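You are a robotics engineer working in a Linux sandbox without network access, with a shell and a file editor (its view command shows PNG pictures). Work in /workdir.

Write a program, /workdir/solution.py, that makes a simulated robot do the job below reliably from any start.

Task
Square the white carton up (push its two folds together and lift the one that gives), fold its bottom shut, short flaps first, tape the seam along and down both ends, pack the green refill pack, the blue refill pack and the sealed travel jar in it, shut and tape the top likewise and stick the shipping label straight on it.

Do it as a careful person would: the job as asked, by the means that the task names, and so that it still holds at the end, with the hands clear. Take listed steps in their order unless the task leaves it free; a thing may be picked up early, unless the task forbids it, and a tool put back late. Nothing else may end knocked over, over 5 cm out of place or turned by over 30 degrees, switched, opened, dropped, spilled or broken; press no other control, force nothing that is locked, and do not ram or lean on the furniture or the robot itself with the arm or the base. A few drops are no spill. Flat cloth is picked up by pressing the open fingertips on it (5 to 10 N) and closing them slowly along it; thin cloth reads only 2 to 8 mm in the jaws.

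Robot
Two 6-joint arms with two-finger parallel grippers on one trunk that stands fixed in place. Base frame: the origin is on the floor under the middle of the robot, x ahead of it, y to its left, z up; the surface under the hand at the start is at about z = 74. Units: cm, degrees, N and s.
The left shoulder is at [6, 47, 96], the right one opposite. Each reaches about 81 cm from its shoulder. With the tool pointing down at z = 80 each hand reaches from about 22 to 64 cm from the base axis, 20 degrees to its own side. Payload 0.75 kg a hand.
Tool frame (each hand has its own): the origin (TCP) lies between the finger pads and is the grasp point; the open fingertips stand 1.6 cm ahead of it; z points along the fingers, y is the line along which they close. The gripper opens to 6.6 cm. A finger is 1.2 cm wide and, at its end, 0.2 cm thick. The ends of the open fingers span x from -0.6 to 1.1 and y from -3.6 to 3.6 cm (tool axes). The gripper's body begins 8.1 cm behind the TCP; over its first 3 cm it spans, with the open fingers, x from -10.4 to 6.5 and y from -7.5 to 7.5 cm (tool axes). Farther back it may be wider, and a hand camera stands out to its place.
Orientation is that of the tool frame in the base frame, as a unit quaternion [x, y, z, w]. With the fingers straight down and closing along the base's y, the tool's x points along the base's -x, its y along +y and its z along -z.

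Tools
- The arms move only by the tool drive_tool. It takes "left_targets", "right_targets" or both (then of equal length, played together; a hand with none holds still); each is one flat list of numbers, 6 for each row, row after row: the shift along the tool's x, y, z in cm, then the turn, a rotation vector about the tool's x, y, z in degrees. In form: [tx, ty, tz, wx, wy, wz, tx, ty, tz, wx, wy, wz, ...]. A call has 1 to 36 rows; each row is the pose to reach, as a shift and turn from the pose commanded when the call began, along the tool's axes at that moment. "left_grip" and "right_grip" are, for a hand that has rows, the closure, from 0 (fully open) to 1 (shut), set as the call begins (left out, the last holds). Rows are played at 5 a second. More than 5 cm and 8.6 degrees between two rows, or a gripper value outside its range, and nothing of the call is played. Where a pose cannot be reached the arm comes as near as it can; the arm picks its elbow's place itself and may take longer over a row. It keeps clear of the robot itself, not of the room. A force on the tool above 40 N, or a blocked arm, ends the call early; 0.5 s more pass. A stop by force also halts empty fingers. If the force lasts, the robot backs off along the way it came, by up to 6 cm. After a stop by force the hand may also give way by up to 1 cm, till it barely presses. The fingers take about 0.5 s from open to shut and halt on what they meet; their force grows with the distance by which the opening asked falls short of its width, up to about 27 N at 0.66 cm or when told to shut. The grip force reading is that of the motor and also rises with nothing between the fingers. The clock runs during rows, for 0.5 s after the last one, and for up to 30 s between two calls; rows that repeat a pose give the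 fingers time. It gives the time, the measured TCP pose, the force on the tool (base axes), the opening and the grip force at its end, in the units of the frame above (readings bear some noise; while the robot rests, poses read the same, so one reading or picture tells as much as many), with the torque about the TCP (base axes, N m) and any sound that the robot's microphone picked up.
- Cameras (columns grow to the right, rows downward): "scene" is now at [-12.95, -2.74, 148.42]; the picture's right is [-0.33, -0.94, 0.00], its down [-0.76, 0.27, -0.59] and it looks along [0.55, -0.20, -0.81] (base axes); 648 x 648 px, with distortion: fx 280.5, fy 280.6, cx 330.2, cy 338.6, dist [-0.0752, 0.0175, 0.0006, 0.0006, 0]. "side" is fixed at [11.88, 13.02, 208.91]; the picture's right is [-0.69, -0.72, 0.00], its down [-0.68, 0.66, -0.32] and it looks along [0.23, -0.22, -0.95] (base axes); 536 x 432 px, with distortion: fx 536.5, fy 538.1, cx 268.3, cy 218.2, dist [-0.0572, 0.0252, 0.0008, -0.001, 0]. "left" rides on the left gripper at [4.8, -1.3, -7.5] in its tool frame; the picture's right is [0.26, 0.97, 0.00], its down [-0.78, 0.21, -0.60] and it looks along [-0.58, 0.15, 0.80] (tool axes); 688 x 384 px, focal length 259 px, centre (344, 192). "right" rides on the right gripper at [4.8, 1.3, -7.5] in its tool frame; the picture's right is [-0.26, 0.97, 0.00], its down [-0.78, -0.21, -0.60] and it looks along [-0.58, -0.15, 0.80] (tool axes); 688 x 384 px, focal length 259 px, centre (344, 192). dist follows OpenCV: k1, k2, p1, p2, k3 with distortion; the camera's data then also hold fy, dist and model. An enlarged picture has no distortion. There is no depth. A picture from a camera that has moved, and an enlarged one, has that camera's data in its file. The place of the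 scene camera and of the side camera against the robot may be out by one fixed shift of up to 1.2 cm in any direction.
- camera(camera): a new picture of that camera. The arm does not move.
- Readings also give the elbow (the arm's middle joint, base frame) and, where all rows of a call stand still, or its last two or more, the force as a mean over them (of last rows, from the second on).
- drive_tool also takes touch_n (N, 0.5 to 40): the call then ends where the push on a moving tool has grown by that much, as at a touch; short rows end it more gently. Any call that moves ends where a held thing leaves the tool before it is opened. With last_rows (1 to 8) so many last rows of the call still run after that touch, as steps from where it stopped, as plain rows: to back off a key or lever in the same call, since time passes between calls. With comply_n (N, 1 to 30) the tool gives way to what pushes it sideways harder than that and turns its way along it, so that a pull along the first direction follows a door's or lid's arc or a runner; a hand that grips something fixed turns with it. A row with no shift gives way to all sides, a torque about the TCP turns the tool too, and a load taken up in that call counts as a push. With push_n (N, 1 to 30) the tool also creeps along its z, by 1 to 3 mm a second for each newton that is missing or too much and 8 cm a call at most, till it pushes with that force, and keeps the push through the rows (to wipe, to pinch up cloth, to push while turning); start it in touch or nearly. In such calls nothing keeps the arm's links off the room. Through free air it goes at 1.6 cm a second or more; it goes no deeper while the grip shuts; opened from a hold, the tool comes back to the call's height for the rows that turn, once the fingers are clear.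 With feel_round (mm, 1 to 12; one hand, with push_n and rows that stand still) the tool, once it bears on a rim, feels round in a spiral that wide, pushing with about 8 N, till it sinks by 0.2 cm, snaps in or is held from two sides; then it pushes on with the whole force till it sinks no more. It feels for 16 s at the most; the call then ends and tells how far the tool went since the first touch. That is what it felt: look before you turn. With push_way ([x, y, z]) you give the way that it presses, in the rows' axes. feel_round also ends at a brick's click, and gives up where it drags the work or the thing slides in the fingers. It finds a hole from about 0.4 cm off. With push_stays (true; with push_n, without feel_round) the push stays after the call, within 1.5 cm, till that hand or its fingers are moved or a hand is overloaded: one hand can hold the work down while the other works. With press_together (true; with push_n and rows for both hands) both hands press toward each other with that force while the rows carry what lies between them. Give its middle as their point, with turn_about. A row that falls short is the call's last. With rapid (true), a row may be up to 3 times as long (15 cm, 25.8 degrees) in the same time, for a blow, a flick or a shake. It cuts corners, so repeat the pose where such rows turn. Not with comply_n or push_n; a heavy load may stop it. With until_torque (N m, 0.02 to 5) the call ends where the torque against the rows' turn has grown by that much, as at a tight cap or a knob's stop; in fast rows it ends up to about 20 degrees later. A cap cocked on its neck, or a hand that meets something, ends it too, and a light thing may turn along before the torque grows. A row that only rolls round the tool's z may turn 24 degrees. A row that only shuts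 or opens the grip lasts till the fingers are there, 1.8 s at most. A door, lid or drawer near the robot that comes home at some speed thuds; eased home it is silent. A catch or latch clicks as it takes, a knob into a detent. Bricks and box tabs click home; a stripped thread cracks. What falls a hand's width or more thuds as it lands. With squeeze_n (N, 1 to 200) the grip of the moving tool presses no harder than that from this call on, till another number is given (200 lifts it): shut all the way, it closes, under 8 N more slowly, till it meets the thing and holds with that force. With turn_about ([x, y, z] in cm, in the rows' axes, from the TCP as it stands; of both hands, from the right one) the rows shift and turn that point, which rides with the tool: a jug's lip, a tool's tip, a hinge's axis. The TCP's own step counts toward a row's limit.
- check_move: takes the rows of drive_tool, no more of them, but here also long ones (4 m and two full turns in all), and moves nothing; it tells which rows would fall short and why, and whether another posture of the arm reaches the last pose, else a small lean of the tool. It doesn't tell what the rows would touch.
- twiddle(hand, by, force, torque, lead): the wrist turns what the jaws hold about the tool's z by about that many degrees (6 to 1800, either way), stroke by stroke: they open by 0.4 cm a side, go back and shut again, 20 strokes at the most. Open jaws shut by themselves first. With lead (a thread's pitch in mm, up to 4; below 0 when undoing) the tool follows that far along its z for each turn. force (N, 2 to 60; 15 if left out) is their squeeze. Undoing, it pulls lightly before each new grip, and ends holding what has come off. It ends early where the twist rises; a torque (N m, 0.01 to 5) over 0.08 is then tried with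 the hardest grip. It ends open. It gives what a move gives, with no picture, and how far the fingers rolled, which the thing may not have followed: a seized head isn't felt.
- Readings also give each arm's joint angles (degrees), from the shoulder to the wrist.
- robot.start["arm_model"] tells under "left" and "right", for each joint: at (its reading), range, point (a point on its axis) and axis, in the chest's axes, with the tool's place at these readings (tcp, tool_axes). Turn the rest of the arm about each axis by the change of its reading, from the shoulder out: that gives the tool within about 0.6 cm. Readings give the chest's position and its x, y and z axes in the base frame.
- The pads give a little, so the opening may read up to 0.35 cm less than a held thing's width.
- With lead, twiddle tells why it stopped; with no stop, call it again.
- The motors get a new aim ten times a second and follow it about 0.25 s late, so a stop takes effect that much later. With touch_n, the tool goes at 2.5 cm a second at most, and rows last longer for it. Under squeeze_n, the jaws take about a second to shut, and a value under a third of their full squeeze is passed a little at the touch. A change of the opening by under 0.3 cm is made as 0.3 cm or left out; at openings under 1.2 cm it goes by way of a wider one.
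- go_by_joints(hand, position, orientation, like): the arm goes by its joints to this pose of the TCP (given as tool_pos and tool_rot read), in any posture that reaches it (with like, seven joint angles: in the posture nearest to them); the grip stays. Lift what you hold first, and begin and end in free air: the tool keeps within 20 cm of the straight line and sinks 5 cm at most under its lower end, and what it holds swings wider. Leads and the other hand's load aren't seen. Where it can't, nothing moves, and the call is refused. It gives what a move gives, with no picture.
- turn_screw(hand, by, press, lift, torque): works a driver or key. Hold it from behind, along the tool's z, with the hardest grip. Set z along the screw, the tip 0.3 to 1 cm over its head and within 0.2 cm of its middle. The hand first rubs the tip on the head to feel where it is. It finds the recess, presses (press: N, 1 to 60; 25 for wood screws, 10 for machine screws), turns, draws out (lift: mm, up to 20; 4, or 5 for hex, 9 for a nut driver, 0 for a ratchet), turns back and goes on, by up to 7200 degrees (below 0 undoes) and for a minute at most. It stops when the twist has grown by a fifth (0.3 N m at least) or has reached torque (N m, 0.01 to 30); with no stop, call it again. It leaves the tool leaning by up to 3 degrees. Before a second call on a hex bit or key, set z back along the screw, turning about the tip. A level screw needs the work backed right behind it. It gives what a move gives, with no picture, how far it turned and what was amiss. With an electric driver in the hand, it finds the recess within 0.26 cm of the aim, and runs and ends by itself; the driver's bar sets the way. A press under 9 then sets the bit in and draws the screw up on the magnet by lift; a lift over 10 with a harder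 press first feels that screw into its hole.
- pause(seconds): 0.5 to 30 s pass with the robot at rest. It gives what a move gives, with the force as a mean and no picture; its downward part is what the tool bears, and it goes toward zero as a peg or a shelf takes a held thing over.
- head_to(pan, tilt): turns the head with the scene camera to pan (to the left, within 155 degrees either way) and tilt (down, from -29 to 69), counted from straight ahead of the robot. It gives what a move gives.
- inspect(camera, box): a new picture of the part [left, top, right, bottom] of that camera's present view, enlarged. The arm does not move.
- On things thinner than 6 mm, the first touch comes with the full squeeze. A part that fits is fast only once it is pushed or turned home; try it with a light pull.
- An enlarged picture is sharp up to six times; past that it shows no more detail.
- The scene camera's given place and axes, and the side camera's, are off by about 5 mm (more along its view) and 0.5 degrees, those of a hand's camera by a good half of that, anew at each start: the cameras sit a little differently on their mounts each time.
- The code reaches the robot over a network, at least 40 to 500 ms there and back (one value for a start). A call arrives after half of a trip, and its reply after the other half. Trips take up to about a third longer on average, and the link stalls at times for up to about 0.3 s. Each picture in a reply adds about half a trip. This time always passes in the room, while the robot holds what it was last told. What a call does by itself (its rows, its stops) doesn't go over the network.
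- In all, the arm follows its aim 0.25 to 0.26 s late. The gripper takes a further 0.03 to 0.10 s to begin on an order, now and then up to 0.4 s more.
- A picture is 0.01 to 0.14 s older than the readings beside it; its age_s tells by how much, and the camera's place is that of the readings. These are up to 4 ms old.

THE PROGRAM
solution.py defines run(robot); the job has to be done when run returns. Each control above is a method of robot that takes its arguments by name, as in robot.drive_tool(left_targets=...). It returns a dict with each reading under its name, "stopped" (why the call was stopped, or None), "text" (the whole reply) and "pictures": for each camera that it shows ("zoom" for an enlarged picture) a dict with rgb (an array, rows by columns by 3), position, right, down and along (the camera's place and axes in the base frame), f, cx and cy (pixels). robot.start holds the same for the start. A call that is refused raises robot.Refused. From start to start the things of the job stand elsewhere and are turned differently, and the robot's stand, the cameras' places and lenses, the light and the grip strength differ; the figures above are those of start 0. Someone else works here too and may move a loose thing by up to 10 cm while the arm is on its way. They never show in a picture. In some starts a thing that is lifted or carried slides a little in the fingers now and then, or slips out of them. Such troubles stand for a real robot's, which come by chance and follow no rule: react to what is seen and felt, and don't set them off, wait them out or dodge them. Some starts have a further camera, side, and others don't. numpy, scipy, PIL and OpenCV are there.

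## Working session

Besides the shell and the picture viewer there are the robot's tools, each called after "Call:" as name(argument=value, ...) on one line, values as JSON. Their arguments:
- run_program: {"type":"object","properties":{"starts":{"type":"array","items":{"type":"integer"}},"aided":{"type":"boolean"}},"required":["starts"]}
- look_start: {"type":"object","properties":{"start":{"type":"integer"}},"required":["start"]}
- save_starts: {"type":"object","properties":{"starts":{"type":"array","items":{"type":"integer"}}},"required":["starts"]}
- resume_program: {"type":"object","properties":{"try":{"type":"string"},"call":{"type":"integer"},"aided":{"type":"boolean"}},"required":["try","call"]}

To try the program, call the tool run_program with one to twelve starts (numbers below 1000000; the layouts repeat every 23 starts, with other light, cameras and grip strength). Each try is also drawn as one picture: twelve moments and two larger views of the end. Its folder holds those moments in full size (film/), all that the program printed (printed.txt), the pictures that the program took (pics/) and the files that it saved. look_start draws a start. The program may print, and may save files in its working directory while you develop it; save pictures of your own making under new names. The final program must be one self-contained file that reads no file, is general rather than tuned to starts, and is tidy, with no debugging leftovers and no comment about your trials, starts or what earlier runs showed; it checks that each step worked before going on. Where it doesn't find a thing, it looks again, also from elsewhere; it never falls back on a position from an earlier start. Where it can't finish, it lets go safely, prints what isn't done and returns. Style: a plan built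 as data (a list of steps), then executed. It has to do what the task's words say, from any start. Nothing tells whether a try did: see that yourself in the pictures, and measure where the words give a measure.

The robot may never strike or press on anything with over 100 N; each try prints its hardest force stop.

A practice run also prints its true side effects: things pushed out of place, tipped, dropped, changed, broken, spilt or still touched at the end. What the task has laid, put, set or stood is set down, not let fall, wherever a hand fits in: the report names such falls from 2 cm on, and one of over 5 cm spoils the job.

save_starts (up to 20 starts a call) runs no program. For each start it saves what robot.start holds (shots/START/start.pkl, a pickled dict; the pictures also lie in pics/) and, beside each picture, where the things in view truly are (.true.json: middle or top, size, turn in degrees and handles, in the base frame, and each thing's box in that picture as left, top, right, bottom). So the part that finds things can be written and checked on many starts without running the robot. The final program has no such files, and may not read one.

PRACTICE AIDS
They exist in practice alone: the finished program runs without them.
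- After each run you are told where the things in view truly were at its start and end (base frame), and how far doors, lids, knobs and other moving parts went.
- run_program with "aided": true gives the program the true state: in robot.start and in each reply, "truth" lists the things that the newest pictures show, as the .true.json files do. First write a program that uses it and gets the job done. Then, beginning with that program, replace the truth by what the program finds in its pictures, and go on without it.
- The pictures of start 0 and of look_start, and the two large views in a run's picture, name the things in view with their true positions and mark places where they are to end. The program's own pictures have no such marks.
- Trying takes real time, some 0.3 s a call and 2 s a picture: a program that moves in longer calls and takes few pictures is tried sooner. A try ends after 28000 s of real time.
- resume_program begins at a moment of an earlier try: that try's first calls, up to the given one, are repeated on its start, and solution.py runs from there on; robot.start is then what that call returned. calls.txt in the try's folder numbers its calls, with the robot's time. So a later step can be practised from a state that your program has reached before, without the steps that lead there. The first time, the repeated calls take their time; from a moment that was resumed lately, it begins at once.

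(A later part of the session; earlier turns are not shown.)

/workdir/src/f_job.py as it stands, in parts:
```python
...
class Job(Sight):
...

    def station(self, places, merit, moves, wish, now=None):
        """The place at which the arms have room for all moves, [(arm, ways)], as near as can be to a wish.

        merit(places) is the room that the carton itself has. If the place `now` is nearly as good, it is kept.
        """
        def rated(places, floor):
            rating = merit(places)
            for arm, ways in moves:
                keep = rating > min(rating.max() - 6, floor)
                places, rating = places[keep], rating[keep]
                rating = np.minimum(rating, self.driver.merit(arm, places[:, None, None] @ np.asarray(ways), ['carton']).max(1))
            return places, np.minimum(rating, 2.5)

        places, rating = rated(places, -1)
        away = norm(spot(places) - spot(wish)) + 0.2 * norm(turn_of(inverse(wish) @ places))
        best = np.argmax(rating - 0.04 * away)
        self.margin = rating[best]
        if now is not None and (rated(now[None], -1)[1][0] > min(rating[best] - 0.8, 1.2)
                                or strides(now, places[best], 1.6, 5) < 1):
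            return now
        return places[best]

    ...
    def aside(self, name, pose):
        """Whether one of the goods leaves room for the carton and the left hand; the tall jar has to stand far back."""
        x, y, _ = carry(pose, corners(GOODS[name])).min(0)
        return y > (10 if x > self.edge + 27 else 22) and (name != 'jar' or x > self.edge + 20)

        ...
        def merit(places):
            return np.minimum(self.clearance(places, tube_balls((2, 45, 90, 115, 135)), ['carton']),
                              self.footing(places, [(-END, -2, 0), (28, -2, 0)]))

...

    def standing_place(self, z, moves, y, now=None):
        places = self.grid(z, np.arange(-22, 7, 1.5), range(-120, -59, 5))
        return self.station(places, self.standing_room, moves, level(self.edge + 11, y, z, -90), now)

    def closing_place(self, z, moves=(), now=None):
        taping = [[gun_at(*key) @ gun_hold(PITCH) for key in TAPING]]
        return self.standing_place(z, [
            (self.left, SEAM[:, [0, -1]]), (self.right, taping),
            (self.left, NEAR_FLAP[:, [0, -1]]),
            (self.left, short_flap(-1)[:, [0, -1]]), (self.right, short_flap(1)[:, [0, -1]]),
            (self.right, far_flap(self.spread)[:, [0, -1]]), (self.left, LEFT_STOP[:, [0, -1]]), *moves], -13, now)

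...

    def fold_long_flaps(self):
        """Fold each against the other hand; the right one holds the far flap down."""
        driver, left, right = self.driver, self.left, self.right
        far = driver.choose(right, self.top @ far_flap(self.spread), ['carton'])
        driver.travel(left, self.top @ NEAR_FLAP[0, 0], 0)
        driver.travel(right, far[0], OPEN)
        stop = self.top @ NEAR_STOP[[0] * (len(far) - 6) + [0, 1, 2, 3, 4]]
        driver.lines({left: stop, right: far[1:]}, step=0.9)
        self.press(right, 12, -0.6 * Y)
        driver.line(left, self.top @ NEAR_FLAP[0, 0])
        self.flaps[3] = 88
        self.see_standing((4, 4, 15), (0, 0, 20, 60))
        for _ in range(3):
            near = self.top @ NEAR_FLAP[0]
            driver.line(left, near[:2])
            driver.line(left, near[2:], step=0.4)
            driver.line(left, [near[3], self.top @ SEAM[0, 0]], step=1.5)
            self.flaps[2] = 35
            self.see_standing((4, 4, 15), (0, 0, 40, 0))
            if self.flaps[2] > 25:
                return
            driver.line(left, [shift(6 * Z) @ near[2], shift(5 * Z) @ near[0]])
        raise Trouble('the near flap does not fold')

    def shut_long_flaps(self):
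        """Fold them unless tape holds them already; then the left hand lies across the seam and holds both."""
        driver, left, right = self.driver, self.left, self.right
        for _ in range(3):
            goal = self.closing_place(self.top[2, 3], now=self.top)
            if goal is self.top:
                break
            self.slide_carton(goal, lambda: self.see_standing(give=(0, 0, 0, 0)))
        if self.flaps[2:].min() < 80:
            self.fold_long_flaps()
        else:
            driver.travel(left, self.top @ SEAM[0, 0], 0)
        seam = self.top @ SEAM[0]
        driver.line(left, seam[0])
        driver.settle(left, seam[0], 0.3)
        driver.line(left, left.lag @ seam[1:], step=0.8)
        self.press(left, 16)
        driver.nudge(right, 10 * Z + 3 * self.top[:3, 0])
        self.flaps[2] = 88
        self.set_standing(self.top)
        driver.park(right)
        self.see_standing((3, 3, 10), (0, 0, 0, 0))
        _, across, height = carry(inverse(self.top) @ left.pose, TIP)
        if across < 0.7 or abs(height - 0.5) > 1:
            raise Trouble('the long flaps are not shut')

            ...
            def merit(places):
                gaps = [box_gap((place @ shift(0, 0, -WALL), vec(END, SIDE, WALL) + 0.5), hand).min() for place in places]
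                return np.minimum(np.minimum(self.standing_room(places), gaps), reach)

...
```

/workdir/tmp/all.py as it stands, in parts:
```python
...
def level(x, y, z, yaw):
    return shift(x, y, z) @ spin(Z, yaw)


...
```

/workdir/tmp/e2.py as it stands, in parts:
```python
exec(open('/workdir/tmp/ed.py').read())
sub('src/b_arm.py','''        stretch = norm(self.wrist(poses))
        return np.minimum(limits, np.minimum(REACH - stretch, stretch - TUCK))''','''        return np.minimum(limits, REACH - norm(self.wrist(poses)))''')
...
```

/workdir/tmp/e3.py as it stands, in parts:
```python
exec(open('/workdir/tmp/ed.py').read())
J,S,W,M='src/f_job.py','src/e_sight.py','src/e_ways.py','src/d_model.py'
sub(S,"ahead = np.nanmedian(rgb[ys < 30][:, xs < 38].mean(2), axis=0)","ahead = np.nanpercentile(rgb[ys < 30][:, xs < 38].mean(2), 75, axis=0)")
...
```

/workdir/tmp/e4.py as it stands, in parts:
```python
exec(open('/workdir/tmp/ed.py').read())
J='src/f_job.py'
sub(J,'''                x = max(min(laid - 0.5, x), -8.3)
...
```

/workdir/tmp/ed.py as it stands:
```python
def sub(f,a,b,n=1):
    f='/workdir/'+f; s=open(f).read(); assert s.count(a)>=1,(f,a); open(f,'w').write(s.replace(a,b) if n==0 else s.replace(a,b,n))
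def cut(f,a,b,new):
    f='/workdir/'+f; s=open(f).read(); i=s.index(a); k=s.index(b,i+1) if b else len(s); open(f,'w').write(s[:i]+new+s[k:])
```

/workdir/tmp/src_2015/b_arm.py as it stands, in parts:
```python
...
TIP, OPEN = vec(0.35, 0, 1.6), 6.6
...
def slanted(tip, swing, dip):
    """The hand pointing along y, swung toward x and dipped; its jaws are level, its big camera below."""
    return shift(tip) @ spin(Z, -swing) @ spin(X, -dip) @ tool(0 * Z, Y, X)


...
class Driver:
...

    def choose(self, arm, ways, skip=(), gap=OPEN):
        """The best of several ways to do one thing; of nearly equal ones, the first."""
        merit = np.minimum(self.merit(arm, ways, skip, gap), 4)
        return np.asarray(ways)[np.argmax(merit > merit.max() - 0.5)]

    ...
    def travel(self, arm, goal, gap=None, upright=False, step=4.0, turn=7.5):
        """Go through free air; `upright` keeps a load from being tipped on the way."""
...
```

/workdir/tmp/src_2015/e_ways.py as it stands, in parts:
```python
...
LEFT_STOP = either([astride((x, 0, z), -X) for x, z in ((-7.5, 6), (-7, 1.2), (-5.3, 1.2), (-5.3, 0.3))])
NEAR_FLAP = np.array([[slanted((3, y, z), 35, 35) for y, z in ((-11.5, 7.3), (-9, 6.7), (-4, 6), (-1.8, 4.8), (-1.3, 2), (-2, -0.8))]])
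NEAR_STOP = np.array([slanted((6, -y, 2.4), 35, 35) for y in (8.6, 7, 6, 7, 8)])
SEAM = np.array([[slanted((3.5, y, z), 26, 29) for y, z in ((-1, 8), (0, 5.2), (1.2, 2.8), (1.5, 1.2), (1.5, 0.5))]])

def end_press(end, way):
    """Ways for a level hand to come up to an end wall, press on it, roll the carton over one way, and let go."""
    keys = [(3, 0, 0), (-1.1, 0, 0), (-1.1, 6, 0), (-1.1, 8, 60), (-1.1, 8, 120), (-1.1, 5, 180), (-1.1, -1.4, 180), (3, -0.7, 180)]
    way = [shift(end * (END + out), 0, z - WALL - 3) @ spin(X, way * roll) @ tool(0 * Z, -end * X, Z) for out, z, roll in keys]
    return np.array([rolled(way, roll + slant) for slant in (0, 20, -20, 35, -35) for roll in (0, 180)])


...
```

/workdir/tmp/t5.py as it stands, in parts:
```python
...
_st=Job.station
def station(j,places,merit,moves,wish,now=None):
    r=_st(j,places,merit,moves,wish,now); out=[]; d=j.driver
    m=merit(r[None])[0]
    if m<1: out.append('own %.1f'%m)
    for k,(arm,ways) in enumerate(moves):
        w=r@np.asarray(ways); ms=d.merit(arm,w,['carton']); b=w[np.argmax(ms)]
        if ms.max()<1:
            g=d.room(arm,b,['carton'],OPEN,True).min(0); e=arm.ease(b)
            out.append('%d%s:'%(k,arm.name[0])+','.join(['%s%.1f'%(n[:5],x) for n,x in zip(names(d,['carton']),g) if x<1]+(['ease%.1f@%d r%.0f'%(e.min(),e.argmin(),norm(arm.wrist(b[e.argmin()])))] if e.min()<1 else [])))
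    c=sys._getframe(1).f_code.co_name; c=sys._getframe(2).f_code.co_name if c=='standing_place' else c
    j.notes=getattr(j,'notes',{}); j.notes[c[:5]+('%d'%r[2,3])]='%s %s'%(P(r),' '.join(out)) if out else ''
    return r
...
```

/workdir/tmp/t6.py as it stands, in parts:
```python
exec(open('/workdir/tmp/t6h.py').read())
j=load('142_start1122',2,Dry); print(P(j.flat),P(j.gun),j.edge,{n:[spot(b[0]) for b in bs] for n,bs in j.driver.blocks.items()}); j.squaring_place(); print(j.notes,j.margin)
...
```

```bash
cd /workdir; cat > tmp/e1.py <<'E'
exec(open('/workdir/tmp/ed.py').read())
F='src/f_job.py'; W='src/e_ways.py'
sub(F,"return y > (10 if x > self.edge + 27 else 22) and","return y > np.interp(x - self.edge, (15, 27), (22, 10)) and")
cut(W,"NEAR_FLAP = ","NEAR_STOP = ","""NEAR_FLAP = np.array([[slanted((3, y, z), 35, dip if z < 3 else 35)
                       for y, z in ((-11.5, 7.3), (-9, 6.7), (-4, 6), (-1.8, 4.8), (-1.3, 2), (-2, -0.8))] for dip in (35, 44)])
""")
cut(W,"SEAM = ","\n\n\ndef end_press","""SEAM = np.array([[slanted((x, y, z), 26, dip) for y, z in ((-1, 8), (0, 5.2), (1.2, 2.8), (1.5, 1.2), (1.5, 0.5))]
                 for x, dip in ((3.5, 29), (4, 37))])""")
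sub('src/b_arm.py','''    def choose(self, arm, ways, skip=(), gap=OPEN):''','''    def choose(self, arm, ways, skip=(), gap=OPEN, ample=4):''')
sub('src/b_arm.py',"np.minimum(self.merit(arm, ways, skip, gap), 4)","np.minimum(self.merit(arm, ways, skip, gap), ample)")
sub(F,"            near = self.top @ NEAR_FLAP[0]\n","            near, seam = self.slanted_way(NEAR_FLAP), self.slanted_way(SEAM)\n")
sub(F,"[near[3], self.top @ SEAM[0, 0]]","[near[3], seam[0]]")
sub(F,"driver.travel(left, self.top @ SEAM[0, 0], 0)\n        seam = self.top @ SEAM[0]\n","driver.travel(left, self.slanted_way(SEAM)[0], 0)\n        seam = self.slanted_way(SEAM)\n")
sub(F,"    def fold_long_flaps(self):",'''    def slanted_way(self, ways):
        """The flattest of the left hand's ways that keeps its camera off the robot's platform."""
        return self.driver.choose(self.left, self.top @ ways, ['carton'], 0, 1.5)

    def fold_long_flaps(self):''')
sub(F,"def station(self, places, merit, moves, wish, now=None):","def station(self, places, merit, moves, wish, now=None, skip=()):")
sub(F,"""                rating = np.minimum(rating, self.driver.merit(arm, places[:, None, None] @ np.asarray(ways), ['carton']).max(1))
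""","""                ways = places[:, None, None] @ np.asarray(ways)
                rating = np.minimum(rating, self.driver.merit(arm, ways, ['carton', *skip]).max(1))
""")
sub(F,"def standing_place(self, z, moves, y, now=None):","def standing_place(self, z, moves, y, now=None, skip=()):")
sub(F,"level(self.edge + 11, y, z, -90), now)","level(self.edge + 11, y, z, -90), now, skip)")
sub(F,"*moves], -13, now)","*moves], -13, now, ['gun'])")
for f in 'tmp/t5.py','tmp/t6h.py':
    sub(f,"def station(j,places,merit,moves,wish,now=None):\n    r=_st(j,places,merit,moves,wish,now)","def station(j,places,merit,moves,wish,now=None,skip=()):\n    r=_st(j,places,merit,moves,wish,now,skip)"); sub(f,"['carton']","['carton',*skip]",0)
E
python3 tmp/e1.py; S="[10,20,19,13,7,21,4,18]" ./dry.sh tmp/t5.py 520
```

```text
 4 e22 lab(47 14) gun0  
 7 e22 lab(47 9) gun-16 squar74 (39.5 -26.0 74.0 y-96) 0l:ease1.0@0 r57 4r:plat0.7 
10 e22 lab(43 11) gun-16 squar74 (39.5 -21.0 74.0 y-75) own 0.8 1r:gun0.8 4r:shR0.8; turn_86 (29.0 0.5 86.3 y-85) own 0.4 0l:ease0.5@2 r58 
13 e30 lab(63 -5) gun0 closi93 (35.3 -13.0 93.7 y-90) own 0.2 0l:ease0.5@0 r58 1r:ease0.3@0 r59 5r:ease0.6@0 r58; turn_86 (39.8 6.5 86.3 y-110) own 0.6 3l:green0.8; closi86 (36.8 -16.0 86.3 y-95) own 0.4 0l:ease0.1@1 r59 5r:ease0.2@0 r59 
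18 e23 lab(47 12) gun-16 squar74 (32.3 -8.5 74.0 y-80) own -0.2 4r:plat-0.6 
19 e22 lab(49 -3) gun-8 squar74 (41.0 -28.0 74.0 y-88) own 0.1 0l:label0.3,ease0.2@2 r51 4r:plat0.7 
20 e23 lab(42 -0) gun-8 squar74 (38.6 -25.0 74.0 y-76) own 0.1 0l:ease0.1@1 r51 4r:plat0.1; closi93 (29.6 -13.0 93.7 y-90) own 0.7; turn_86 (28.1 0.5 86.3 y-90) own 0.2; closi86 (29.6 -13.0 86.3 y-90) own 0.7 0l:plat0.7 
21 e30 lab(56 0) gun0 closi93 (35.3 -13.0 93.7 y-90) own 0.2 0l:ease0.5@0 r58 1r:ease0.3@0 r59 5r:ease0.6@0 r58; turn_86 (36.8 5.0 86.3 y-95) own 0.4 3l:green1.0; closi86 (36.8 -16.0 86.3 y-95) own 0.4 0l:ease0.1@1 r59 5r:ease0.2@0 r59; label86 (42.8 -22.0 86.3 y-55) 0l:ease0.7@1 r55 
```

```bash
cd /workdir && ls && wc -l src/*.py && cat src/a_geo.py src/b_arm.py
```

```text
__pycache__
dev
dry.sh
dv.sh
last.sh
mk.sh
mont.py
pics
res.sh
runs
shots
solution.py
src
start0
tmp
   127 src/a_geo.py
   324 src/b_arm.py
   180 src/c_eye.py
   154 src/d_fit.py
   120 src/d_model.py
   297 src/e_sight.py
   146 src/e_ways.py
  1000 src/f_job.py
  2348 total
"""Square, shut, tape, pack and label a carton with two arms and the scene camera.

Lengths are in cm and angles in degrees; a pose is a 4 x 4 matrix in the base frame.
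The job is the list PLAN at the end of this file.
"""
from contextlib import suppress
from itertools import product

import cv2
import numpy as np
from scipy.optimize import least_squares
from scipy.sparse.csgraph import dijkstra
from scipy.spatial.transform import Rotation

X, Y, Z = np.eye(3)
TABLE = 74.0


class Trouble(Exception):
    """A step did not come out as it should."""


# ---------------------------------------------------------------- geometry

def vec(*values):
    return np.array(values, float)


def unit(v):
    return np.asarray(v, float) / np.linalg.norm(v, axis=-1, keepdims=True)


def norm(v):
    return np.linalg.norm(v, axis=-1)


def cos(angle):
    return np.cos(np.radians(angle))


def sin(angle):
    return np.sin(np.radians(angle))


def atan(y, x):
    return np.degrees(np.arctan2(y, x))


def wrap(angle, period=360):
    return (angle + period / 2) % period - period / 2


def shift(*v):
    pose = np.eye(4)
    pose[:3, 3] = np.ravel(v)
    return pose


def spin(axis, angle, at=None):
    """Turn about an axis through the point `at`; many angles give many poses."""
    x, y, z = unit(axis)
    cross = np.array([[0, -z, y, 0], [z, 0, -x, 0], [-y, x, 0, 0], [0, 0, 0, 0]])
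    angle = np.asarray(angle, float)[..., None, None]
    pose = np.eye(4) + sin(angle) * cross + (1 - cos(angle)) * (cross @ cross)
    return pose if at is None else shift(at) @ pose @ shift(-np.asarray(at))


def screw(move, turn):
    """The pose with this shift and this rotation vector."""
    pose = np.eye(4) + np.zeros(np.shape(move)[:-1] + (1, 1))
    pose[..., :3, :3], pose[..., :3, 3] = Rotation.from_rotvec(turn, degrees=True).as_matrix(), move
    return pose


def frame(point, z, y):
    """The pose at `point` with this z axis and its y axis as near to `y` as can be."""
    pose, z = shift(point), unit(z)
    x = unit(np.cross(y, z))
    pose[:3, :3] = np.column_stack([x, np.cross(z, x), z])
    return pose


def level(x, y, z, yaw):
    return shift(x, y, z) @ spin(Z, yaw)


def spot(pose):
    return np.asarray(pose)[..., :3, 3]


def heading(pose):
    return atan(pose[1, 0], pose[0, 0])


def inverse(pose):
    return np.linalg.inv(pose)


def carry(pose, points):
    return np.asarray(points, float) @ np.swapaxes(pose[..., :3, :3], -1, -2) + (
        spot(pose) if pose.ndim == 2 else spot(pose)[..., None, :])


def turn_of(pose):
    return Rotation.from_matrix(pose[..., :3, :3]).as_rotvec(degrees=True)


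def between(a, b, share):
    return shift(share * (spot(b) - spot(a))) @ a @ screw(0 * Z, share * turn_of(inverse(a) @ b))


def strides(a, b, step, turn):
    """How many rows it takes from one pose to another."""
    return max(norm(spot(b) - spot(a)) / step, norm(turn_of(inverse(a) @ b)) / turn)


def corners(half):
    return np.array(list(product(*[(-h, h) for h in half])), float)


def box_gap(box, balls):
    """The gap between a box (pose, half sizes) and balls (x, y, z, radius)."""
    pose, half = box
    over = np.abs((balls[..., :3] - spot(pose)) @ pose[:3, :3]) - half
    return norm(np.maximum(over, 0)) + np.minimum(over.max(-1), 0) - balls[..., 3]


# ---------------------------------------------------------------- arms

UPPER, BEND, FORE, HAND = 30.594, 11.31, 30.0, 19.97
JOINT_LOW = vec(-175, -104, 2, -175, 8, -175)
JOINT_HIGH = vec(175, 70, 178, 175, 126, 175)
REACH = 59.0
FLANGE = frame(HAND * X, X, Y)
TIP, OPEN = vec(0.35, 0, 1.6), 6.6
PLATFORM = (shift(-15, 0, 78), vec(30, 70, 5.3))
BODY = [PLATFORM, (shift(-15, 0, 115), vec(6, 6, 40))] + [(shift(6, y, 88), vec(6.5, 6.5, 10)) for y in (-47, 47)]
FINGER_BALLS = [(0.3, 0.2, 1.0, 0.6), (0, 0.5, -1.2, 1.3), (0, 1.0, -4.6, 2.6)]
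BODY_BALLS = [(0, y, -8.9, 2.6) for y in (-5.5, -2, 2, 5.5)] + [
    (-0.4, 0, -12, 3), (-5, 0, -12.5, 1.8), (-8.2, 0, -12.4, 3.1), (0, 0, -16, 3.6), (0, 0, -20, 4)]


def tool(tip, z, y):
    """The pose with the middle of the fingertips at `tip`, pointing along z, closing along y."""
    return frame(tip, z, y) @ shift(-TIP)


def slanted(tip, swing, dip):
    """The hand pointing along y, swung toward x and dipped; its jaws are level, its big camera below."""
    return shift(tip) @ spin(Z, -swing) @ spin(X, -dip) @ tool(0 * Z, Y, X)


def rolled(way, angle):
    """The same way with the hand rolled about its fingertips."""
    return np.asarray(way) @ spin(Z, angle, TIP)


def either(way, swings=(0,)):
    """A way with both rolls of the hand, and swung about the upright through the fingertips."""
    ways = [[spin(Z, swing, carry(pose, TIP)) @ pose for pose in way] for swing in swings]
    return np.array([rolled(way, roll) for way in ways for roll in (0, 180)])


class Arm:
    """One arm, always in the posture with the elbow up and the wrist bent forward."""

    def __init__(self, name):
        self.name = name
        self.side = 1 if name == 'left' else -1
        self.shoulder = vec(6, 47 * self.side, 96)
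        self.zero = np.zeros(9)            # errors of the joint readings, then of the mount
        self.sag = np.zeros(6)             # by how much the joints stay off their command
        self.thing = None                  # the name of what the hand holds
        self.load = np.zeros((0, 4))       # balls around it, in tool axes
        self.read = self.sent = None       # measured and commanded pose, as the motors have them
        self.gap, self.force, self.adrift = OPEN, 0 * Z, False

    def chain(self, q):
        """The elbow's place and the tool's pose at these joint angles."""
        q = np.moveaxis(q, -1, 0)
        elbow = shift(self.shoulder) @ spin(Z, q[0]) @ spin(Y, q[1] + BEND) @ shift(UPPER * Z)
        wrist = elbow @ spin(Y, q[2] - BEND - 90) @ shift(FORE * X)
        return spot(elbow), wrist @ spin(X, q[3]) @ spin(Y, q[4]) @ spin(X, q[5]) @ FLANGE

    def wrist(self, pose):
        return spot(pose) - HAND * pose[..., :3, 2] - self.shoulder

    def joints(self, pose):
        pose = np.asarray(pose)
        x, y, z = np.moveaxis(self.wrist(pose), -1, 0)
        fold = (x * x + y * y + z * z - UPPER ** 2 - FORE ** 2) / (2 * UPPER * FORE)
        fold = np.degrees(np.arccos(np.clip(fold, -1, 1)))
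        lift = atan(np.hypot(x, y), z) - atan(FORE * sin(fold), UPPER + FORE * cos(fold))
        m = spin(Y, 90 - lift - fold) @ spin(Z, -atan(y, x)) @ pose @ inverse(FLANGE)
        return np.stack([atan(y, x), lift - BEND, fold + BEND, atan(m[..., 1, 0], -m[..., 2, 0]),
                         np.degrees(np.arccos(np.clip(m[..., 0, 0], -1, 1))),
                         atan(m[..., 0, 1], m[..., 0, 2])], -1)

    def true(self, read, zero=None):
        zero = self.zero if zero is None else zero
        return shift(zero[6:]) @ self.chain(self.joints(read) + zero[:6])[1]

    def to_send(self, pose):
        return self.chain(self.joints(shift(-self.zero[6:]) @ pose) - self.zero[:6] - self.sag)[1]

    @property
    def pose(self):
        return self.true(self.read)

    @property
    def aim(self):
        return self.true(self.sent, self.zero + np.r_[self.sag, 0, 0, 0])

    @property
    def resting(self):
        """The command under which the free arm comes to rest where it is now."""
        return self.chain(self.joints(self.read) - self.sag)[1]

    @property
    def lag(self):
        """The shift that makes up for how far the hand trails its command."""
        return shift(spot(self.aim) - spot(self.pose))

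    def unload(self):
        self.thing, self.load = None, self.load[:0]

    def pushing(self, way, force):
        """The options of a move that keeps pushing this way."""
        return dict(push_n=force, push_way=(unit(way) @ self.aim[:3, :3]).tolist())

    def ease(self, poses):
        """How far inside its reach and joint limits (4 degrees to the cm) the arm is at each pose."""
        poses = np.asarray(poses)
        q = self.joints(poses)
        limits = np.minimum(q - JOINT_LOW, JOINT_HIGH - q).min(-1) / 4
        return np.minimum(limits, REACH - norm(self.wrist(poses)))

    def passes(self, a, b):
        """Whether the arm can go straight from one pose to the other."""
        poses = np.array([between(a, b, share) for share in np.linspace(0, 1, 12)])
        return self.ease(poses).min() > 0 and np.abs(np.diff(self.joints(poses), axis=0)).max() < 40

    def balls(self, poses, gap=None, loaded=True):
        """Balls around the fingers, the hand, its load and the forearm."""
        poses = np.asarray(poses)
        gap = self.gap if gap is None else gap
        own = np.array([(x, s * (y + gap / 2), z, r) for x, y, z, r in FINGER_BALLS for s in (-1, 1)]
                       + BODY_BALLS + [(5.1, -1.3 * self.side, -7.6, 1.6)] + list(self.load) * loaded)
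        hand = carry(poses, own[:, :3])
        wrist = (self.wrist(poses) + self.shoulder)[..., None, :]
        elbow = self.chain(self.joints(poses))[0][..., None, :]
        places = np.concatenate([hand, wrist + (elbow - wrist) * np.linspace(0.2, 1, 5)[:, None]], -2)
        radii = np.broadcast_to(np.r_[own[:, 3], [4.0] * 5][:, None], places.shape[:-1] + (1,))
        return np.concatenate([places, radii], -1)


def ball_gap(these, those):
    """The least gap between two sets of balls."""
    apart = norm(these[..., :, None, :3] - those[..., None, :, :3])
    return (apart - these[..., :, None, 3] - those[..., None, :, 3]).min((-1, -2))


class Driver:
    """Moves the two arms along lines, and through free air around the things on the table."""

    def __init__(self, robot):
        self.robot = robot
        self.left, self.right = self.arms = Arm('left'), Arm('right')
        self.blocks = {}                   # name -> boxes that the arms keep clear of
        self.heard = ''
        self.note(robot.start)
        for arm in self.arms:
            arm.sent, arm.adrift = arm.read, True

    def other(self, arm):
        return self.right if arm is self.left else self.left

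    def note(self, reply):
        self.reply = reply
        self.heard += ' '.join(line for line in reply.get('text', '').split('\n') if 'heard' in line)
        for arm in self.arms:
            arm.read = shift(reply[arm.name + '_tool_pos'])
            arm.read[:3, :3] = Rotation.from_quat(reply[arm.name + '_tool_rot']).as_matrix()
            arm.gap = reply[arm.name + '_width']
            arm.force = np.array(reply[arm.name + '_contact_force'])

    def play(self, paths, gaps=None, **options):
        """Play rows of poses, {arm: poses}; tells whether they all ran."""
        count = max(map(len, paths.values()))
        for arm, path in paths.items():
            if arm.ease(path).min() < -1.2:
                raise Trouble(f'the {arm.name} arm cannot reach far enough')
        paths = {arm: arm.to_send(np.array(list(path) + [path[-1]] * (count - len(path))))
                 for arm, path in paths.items()}
        for arm, gap in (gaps or {}).items():
            options[arm.name + '_grip'] = float(np.clip(1 - gap / OPEN, 0, 1))
        for first in range(0, count, 36):
            for arm, path in paths.items():
                rows = inverse(arm.sent) @ path[first:first + 36]
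                options[arm.name + '_targets'] = np.hstack([spot(rows), turn_of(rows)]).ravel().tolist()
            self.note(self.robot.drive_tool(**options))
            short = bool(self.reply['stopped']) or 'out of reach' in self.reply['text']
            for arm, path in paths.items():
                arm.sent = arm.resting if short else path[first:first + 36][-1]
                if 'push_n' in options and not short:
                    way = arm.sent[:3, :3] @ options.get('push_way', Z)
                    crept = shift(way * (0.4 - spot(arm.lag) @ way))
                    arm.sent, paths[arm] = crept @ arm.sent, crept @ path
                arm.adrift |= short or 'push_n' in options
            for arm in paths:
                if arm.thing and 'left the tool' in (self.reply['stopped'] or '') and arm.gap < 1.5:
                    raise Trouble(f'the {arm.thing} has slipped out of the hand')
            if short:
                return False
        return True

    def lines(self, ways, gaps=None, step=2.0, turn=6.0, rest=1, **options):
        """Move in straight lines through the poses of {arm: poses}, both arms in step."""
        ways = {arm: [arm.aim] + list(np.reshape(way, (-1, 4, 4))) for arm, way in ways.items()}
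        paths = {arm: [] for arm in ways}
        for i in range(1, min(map(len, ways.values()))):
            count = 1 + int(max(strides(way[i - 1], way[i], step, turn) for way in ways.values()))
            for arm, way in ways.items():
                paths[arm] += [between(way[i - 1], way[i], (k + 1) / count) for k in range(count)]
        return self.play({arm: path + path[-1:] * rest for arm, path in paths.items()}, gaps, **options)

    def line(self, arm, way, gap=None, **options):
        return self.lines({arm: way}, None if gap is None else {arm: gap}, **options)

    def nudge(self, arm, move, **options):
        return self.line(arm, shift(move) @ arm.aim, **options)

    def grip(self, arm, gap, squeeze=200):
        self.line(arm, arm.aim, gap, rest=3 if squeeze == 200 else 6, squeeze_n=squeeze)
        return arm.gap

    def settle(self, arm, goal, within=0.2, axes=(1, 1, 1), **options):
        """Take up the sag and the lag of the soft joints."""
        for _ in range(3):
            miss = (spot(goal) - spot(arm.pose)) * axes
            if norm(miss) < within or norm(miss) > 4.5:
                break
            self.nudge(arm, miss, **options)

    def boxes(self, skip):
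        return [box for name, boxes in self.blocks.items() if name not in skip for box in boxes]

    def room(self, arm, poses, skip=(), gap=None, at_work=False):
        """The gaps between the arm, at each pose, and each thing that it must not touch.

        At work the fingers may touch the table, the hand may come close to it, and the other arm is left out.
        """
        balls = arm.balls(poses, gap)
        gaps = [box_gap(box, balls).min(-1) - 1.5 for box in BODY]
        gaps += [box_gap(box, balls).min(-1) for box in self.boxes(skip)]
        gaps.append(((balls[..., 2] - balls[..., 3])[..., 6 * at_work:].min(-1) - TABLE) * (40 if at_work else 1))
        if not at_work:
            gaps.append(ball_gap(balls, self.other(arm).balls(self.other(arm).pose)) - 1)
        return np.stack(gaps, -1)

    def merit(self, arm, ways, skip=(), gap=OPEN):
        """The margin that the arm has all along each way of key poses."""
        ways = np.asarray(ways)
        merit = arm.ease(ways).min(-1)
        if ways.shape[-3] > 1:
            merit = np.where(np.abs(np.diff(arm.joints(ways), axis=-2)).max((-1, -2)) > 150, -20.0, merit)
        hopeful = np.argwhere(merit > -3)
        for part in np.array_split(hopeful, 1 + len(hopeful) // 500):
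            part = tuple(part.T)
            merit[part] = np.minimum(merit[part], self.room(arm, ways[part], skip, gap, True).min((-1, -2)))
        return merit

    def choose(self, arm, ways, skip=(), gap=OPEN, ample=4):
        """The best of several ways to do one thing; of nearly equal ones, the first."""
        merit = np.minimum(self.merit(arm, ways, skip, gap), ample)
        return np.asarray(ways)[np.argmax(merit > merit.max() - 0.5)]

    def route(self, arm, goal, gap, upright, margin, count):
        """Poses that lead clear of everything to the goal: the shortest way through a road map, or None."""
        rng = np.random.default_rng(0)
        ends = np.array([arm.aim, goal])
        near = np.minimum(self.room(arm, ends, gap=gap) - 0.3, margin)
        slope, limits = margin / 6, np.minimum(arm.ease(ends).min() - 0.2, -1)

        def leg(a, b):
            share = np.linspace(0, 1, 3 + int(np.abs(q[a] - q[b]).max() / 2.5))
            if upright:
                return np.array([between(nodes[a], nodes[b], s) for s in share])
            return arm.chain(q[a] + np.outer(share, q[b] - q[a]))[1]

        def free(poses):
            needs = [n + slope * (norm(spot(poses) - spot(end)) + norm(turn_of(inverse(end) @ poses)) / 8)[:, None]
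                     for n, end in zip(near, ends)]
            clear = self.room(arm, poses, gap=gap) >= np.minimum(np.minimum(*needs), margin)
            return clear.all(1) & (arm.ease(poses) > limits)

        nodes = list(ends) + [shift(0, 0, up) @ end @ shift(0, 0, -back) for end in ends
                              for up in (0, 5, 10, 16, 24) for back in (0, 6, 12) if up or back]
        nodes += [shift(rng.normal((-3, 4 * arm.side, 12), 9)) @ between(*ends, rng.random())
                  for _ in range(count)]
        nodes += [shift(rng.normal((0, 0, 1), 1) * reach) @ end @ screw(0 * Z, rng.normal(0, 0.3 if upright else 3, 3) * reach)
                  for end in ends for reach in np.linspace(1, 12, count // 3)]
        nodes = np.array(nodes)
        nodes = nodes[free(nodes) | (np.arange(len(nodes)) < 2)]
        q = arm.joints(nodes)
        cost = 2 + norm(spot(nodes)[:, None] - spot(nodes)) + 0.15 * norm(q[:, None] - q)
        legs = {}
        for _ in range(4 * count):
            before = dijkstra(cost, indices=0, return_predecessors=True)[1]
            if before[1] < 0:
                break
            way = [1]
            while way[0]:
                way.insert(0, before[way[0]])
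            for a, b in zip(way, way[1:]):
                if (a, b) not in legs:
                    legs[a, b] = poses = leg(a, b)
                    if not free(poses).all() or np.abs(np.diff(arm.joints(poses), axis=0)).max() > 40:
                        cost[a, b] = cost[b, a] = 0
                        break
            else:
                return np.concatenate([legs[pair] for pair in zip(way, way[1:])])
        return None

    def travel(self, arm, goal, gap=None, upright=False, step=4.0, turn=7.5):
        """Go through free air; `upright` keeps a load from being tipped on the way."""
        if arm.ease(goal) < -1:
            raise Trouble(f'the {arm.name} arm cannot reach far enough')
        if arm.adrift:
            arm.sent = arm.resting
        for margin, count in (2.5, 90), (1.3, 150), (0.4, 240):
            poses = self.route(arm, goal, max(arm.gap, gap or 0), upright, margin, count)
            if poses is not None:
                break
        else:
            raise Trouble(f'no free way for the {arm.name} arm')
        length = np.r_[0, np.cumsum([strides(a, b, step, turn) + 1e-6 for a, b in zip(poses, poses[1:])])]
        marks = np.interp(np.linspace(0, length[-1], 2 + int(length[-1]))[1:], length, np.arange(len(poses)))
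        path = [between(poses[int(m)], poses[min(int(m) + 1, len(poses) - 1)], m % 1) for m in marks]
        if not self.play({arm: path + path[-1:]}, None if gap is None else {arm: gap}):
            raise Trouble(f'the {arm.name} arm was stopped on its way')
        if arm.adrift:
            self.note(self.robot.go_by_joints(
                hand=arm.name, position=spot(arm.sent).tolist(), like=self.reply[arm.name + '_joint angles'],
                orientation=Rotation.from_matrix(arm.sent[:3, :3]).as_quat().tolist()))
            arm.adrift = False

    def park(self, arm, gap=None):
        self.travel(arm, frame((22, 52 if arm is self.left else -70, 108), -Z, Y), gap)
```

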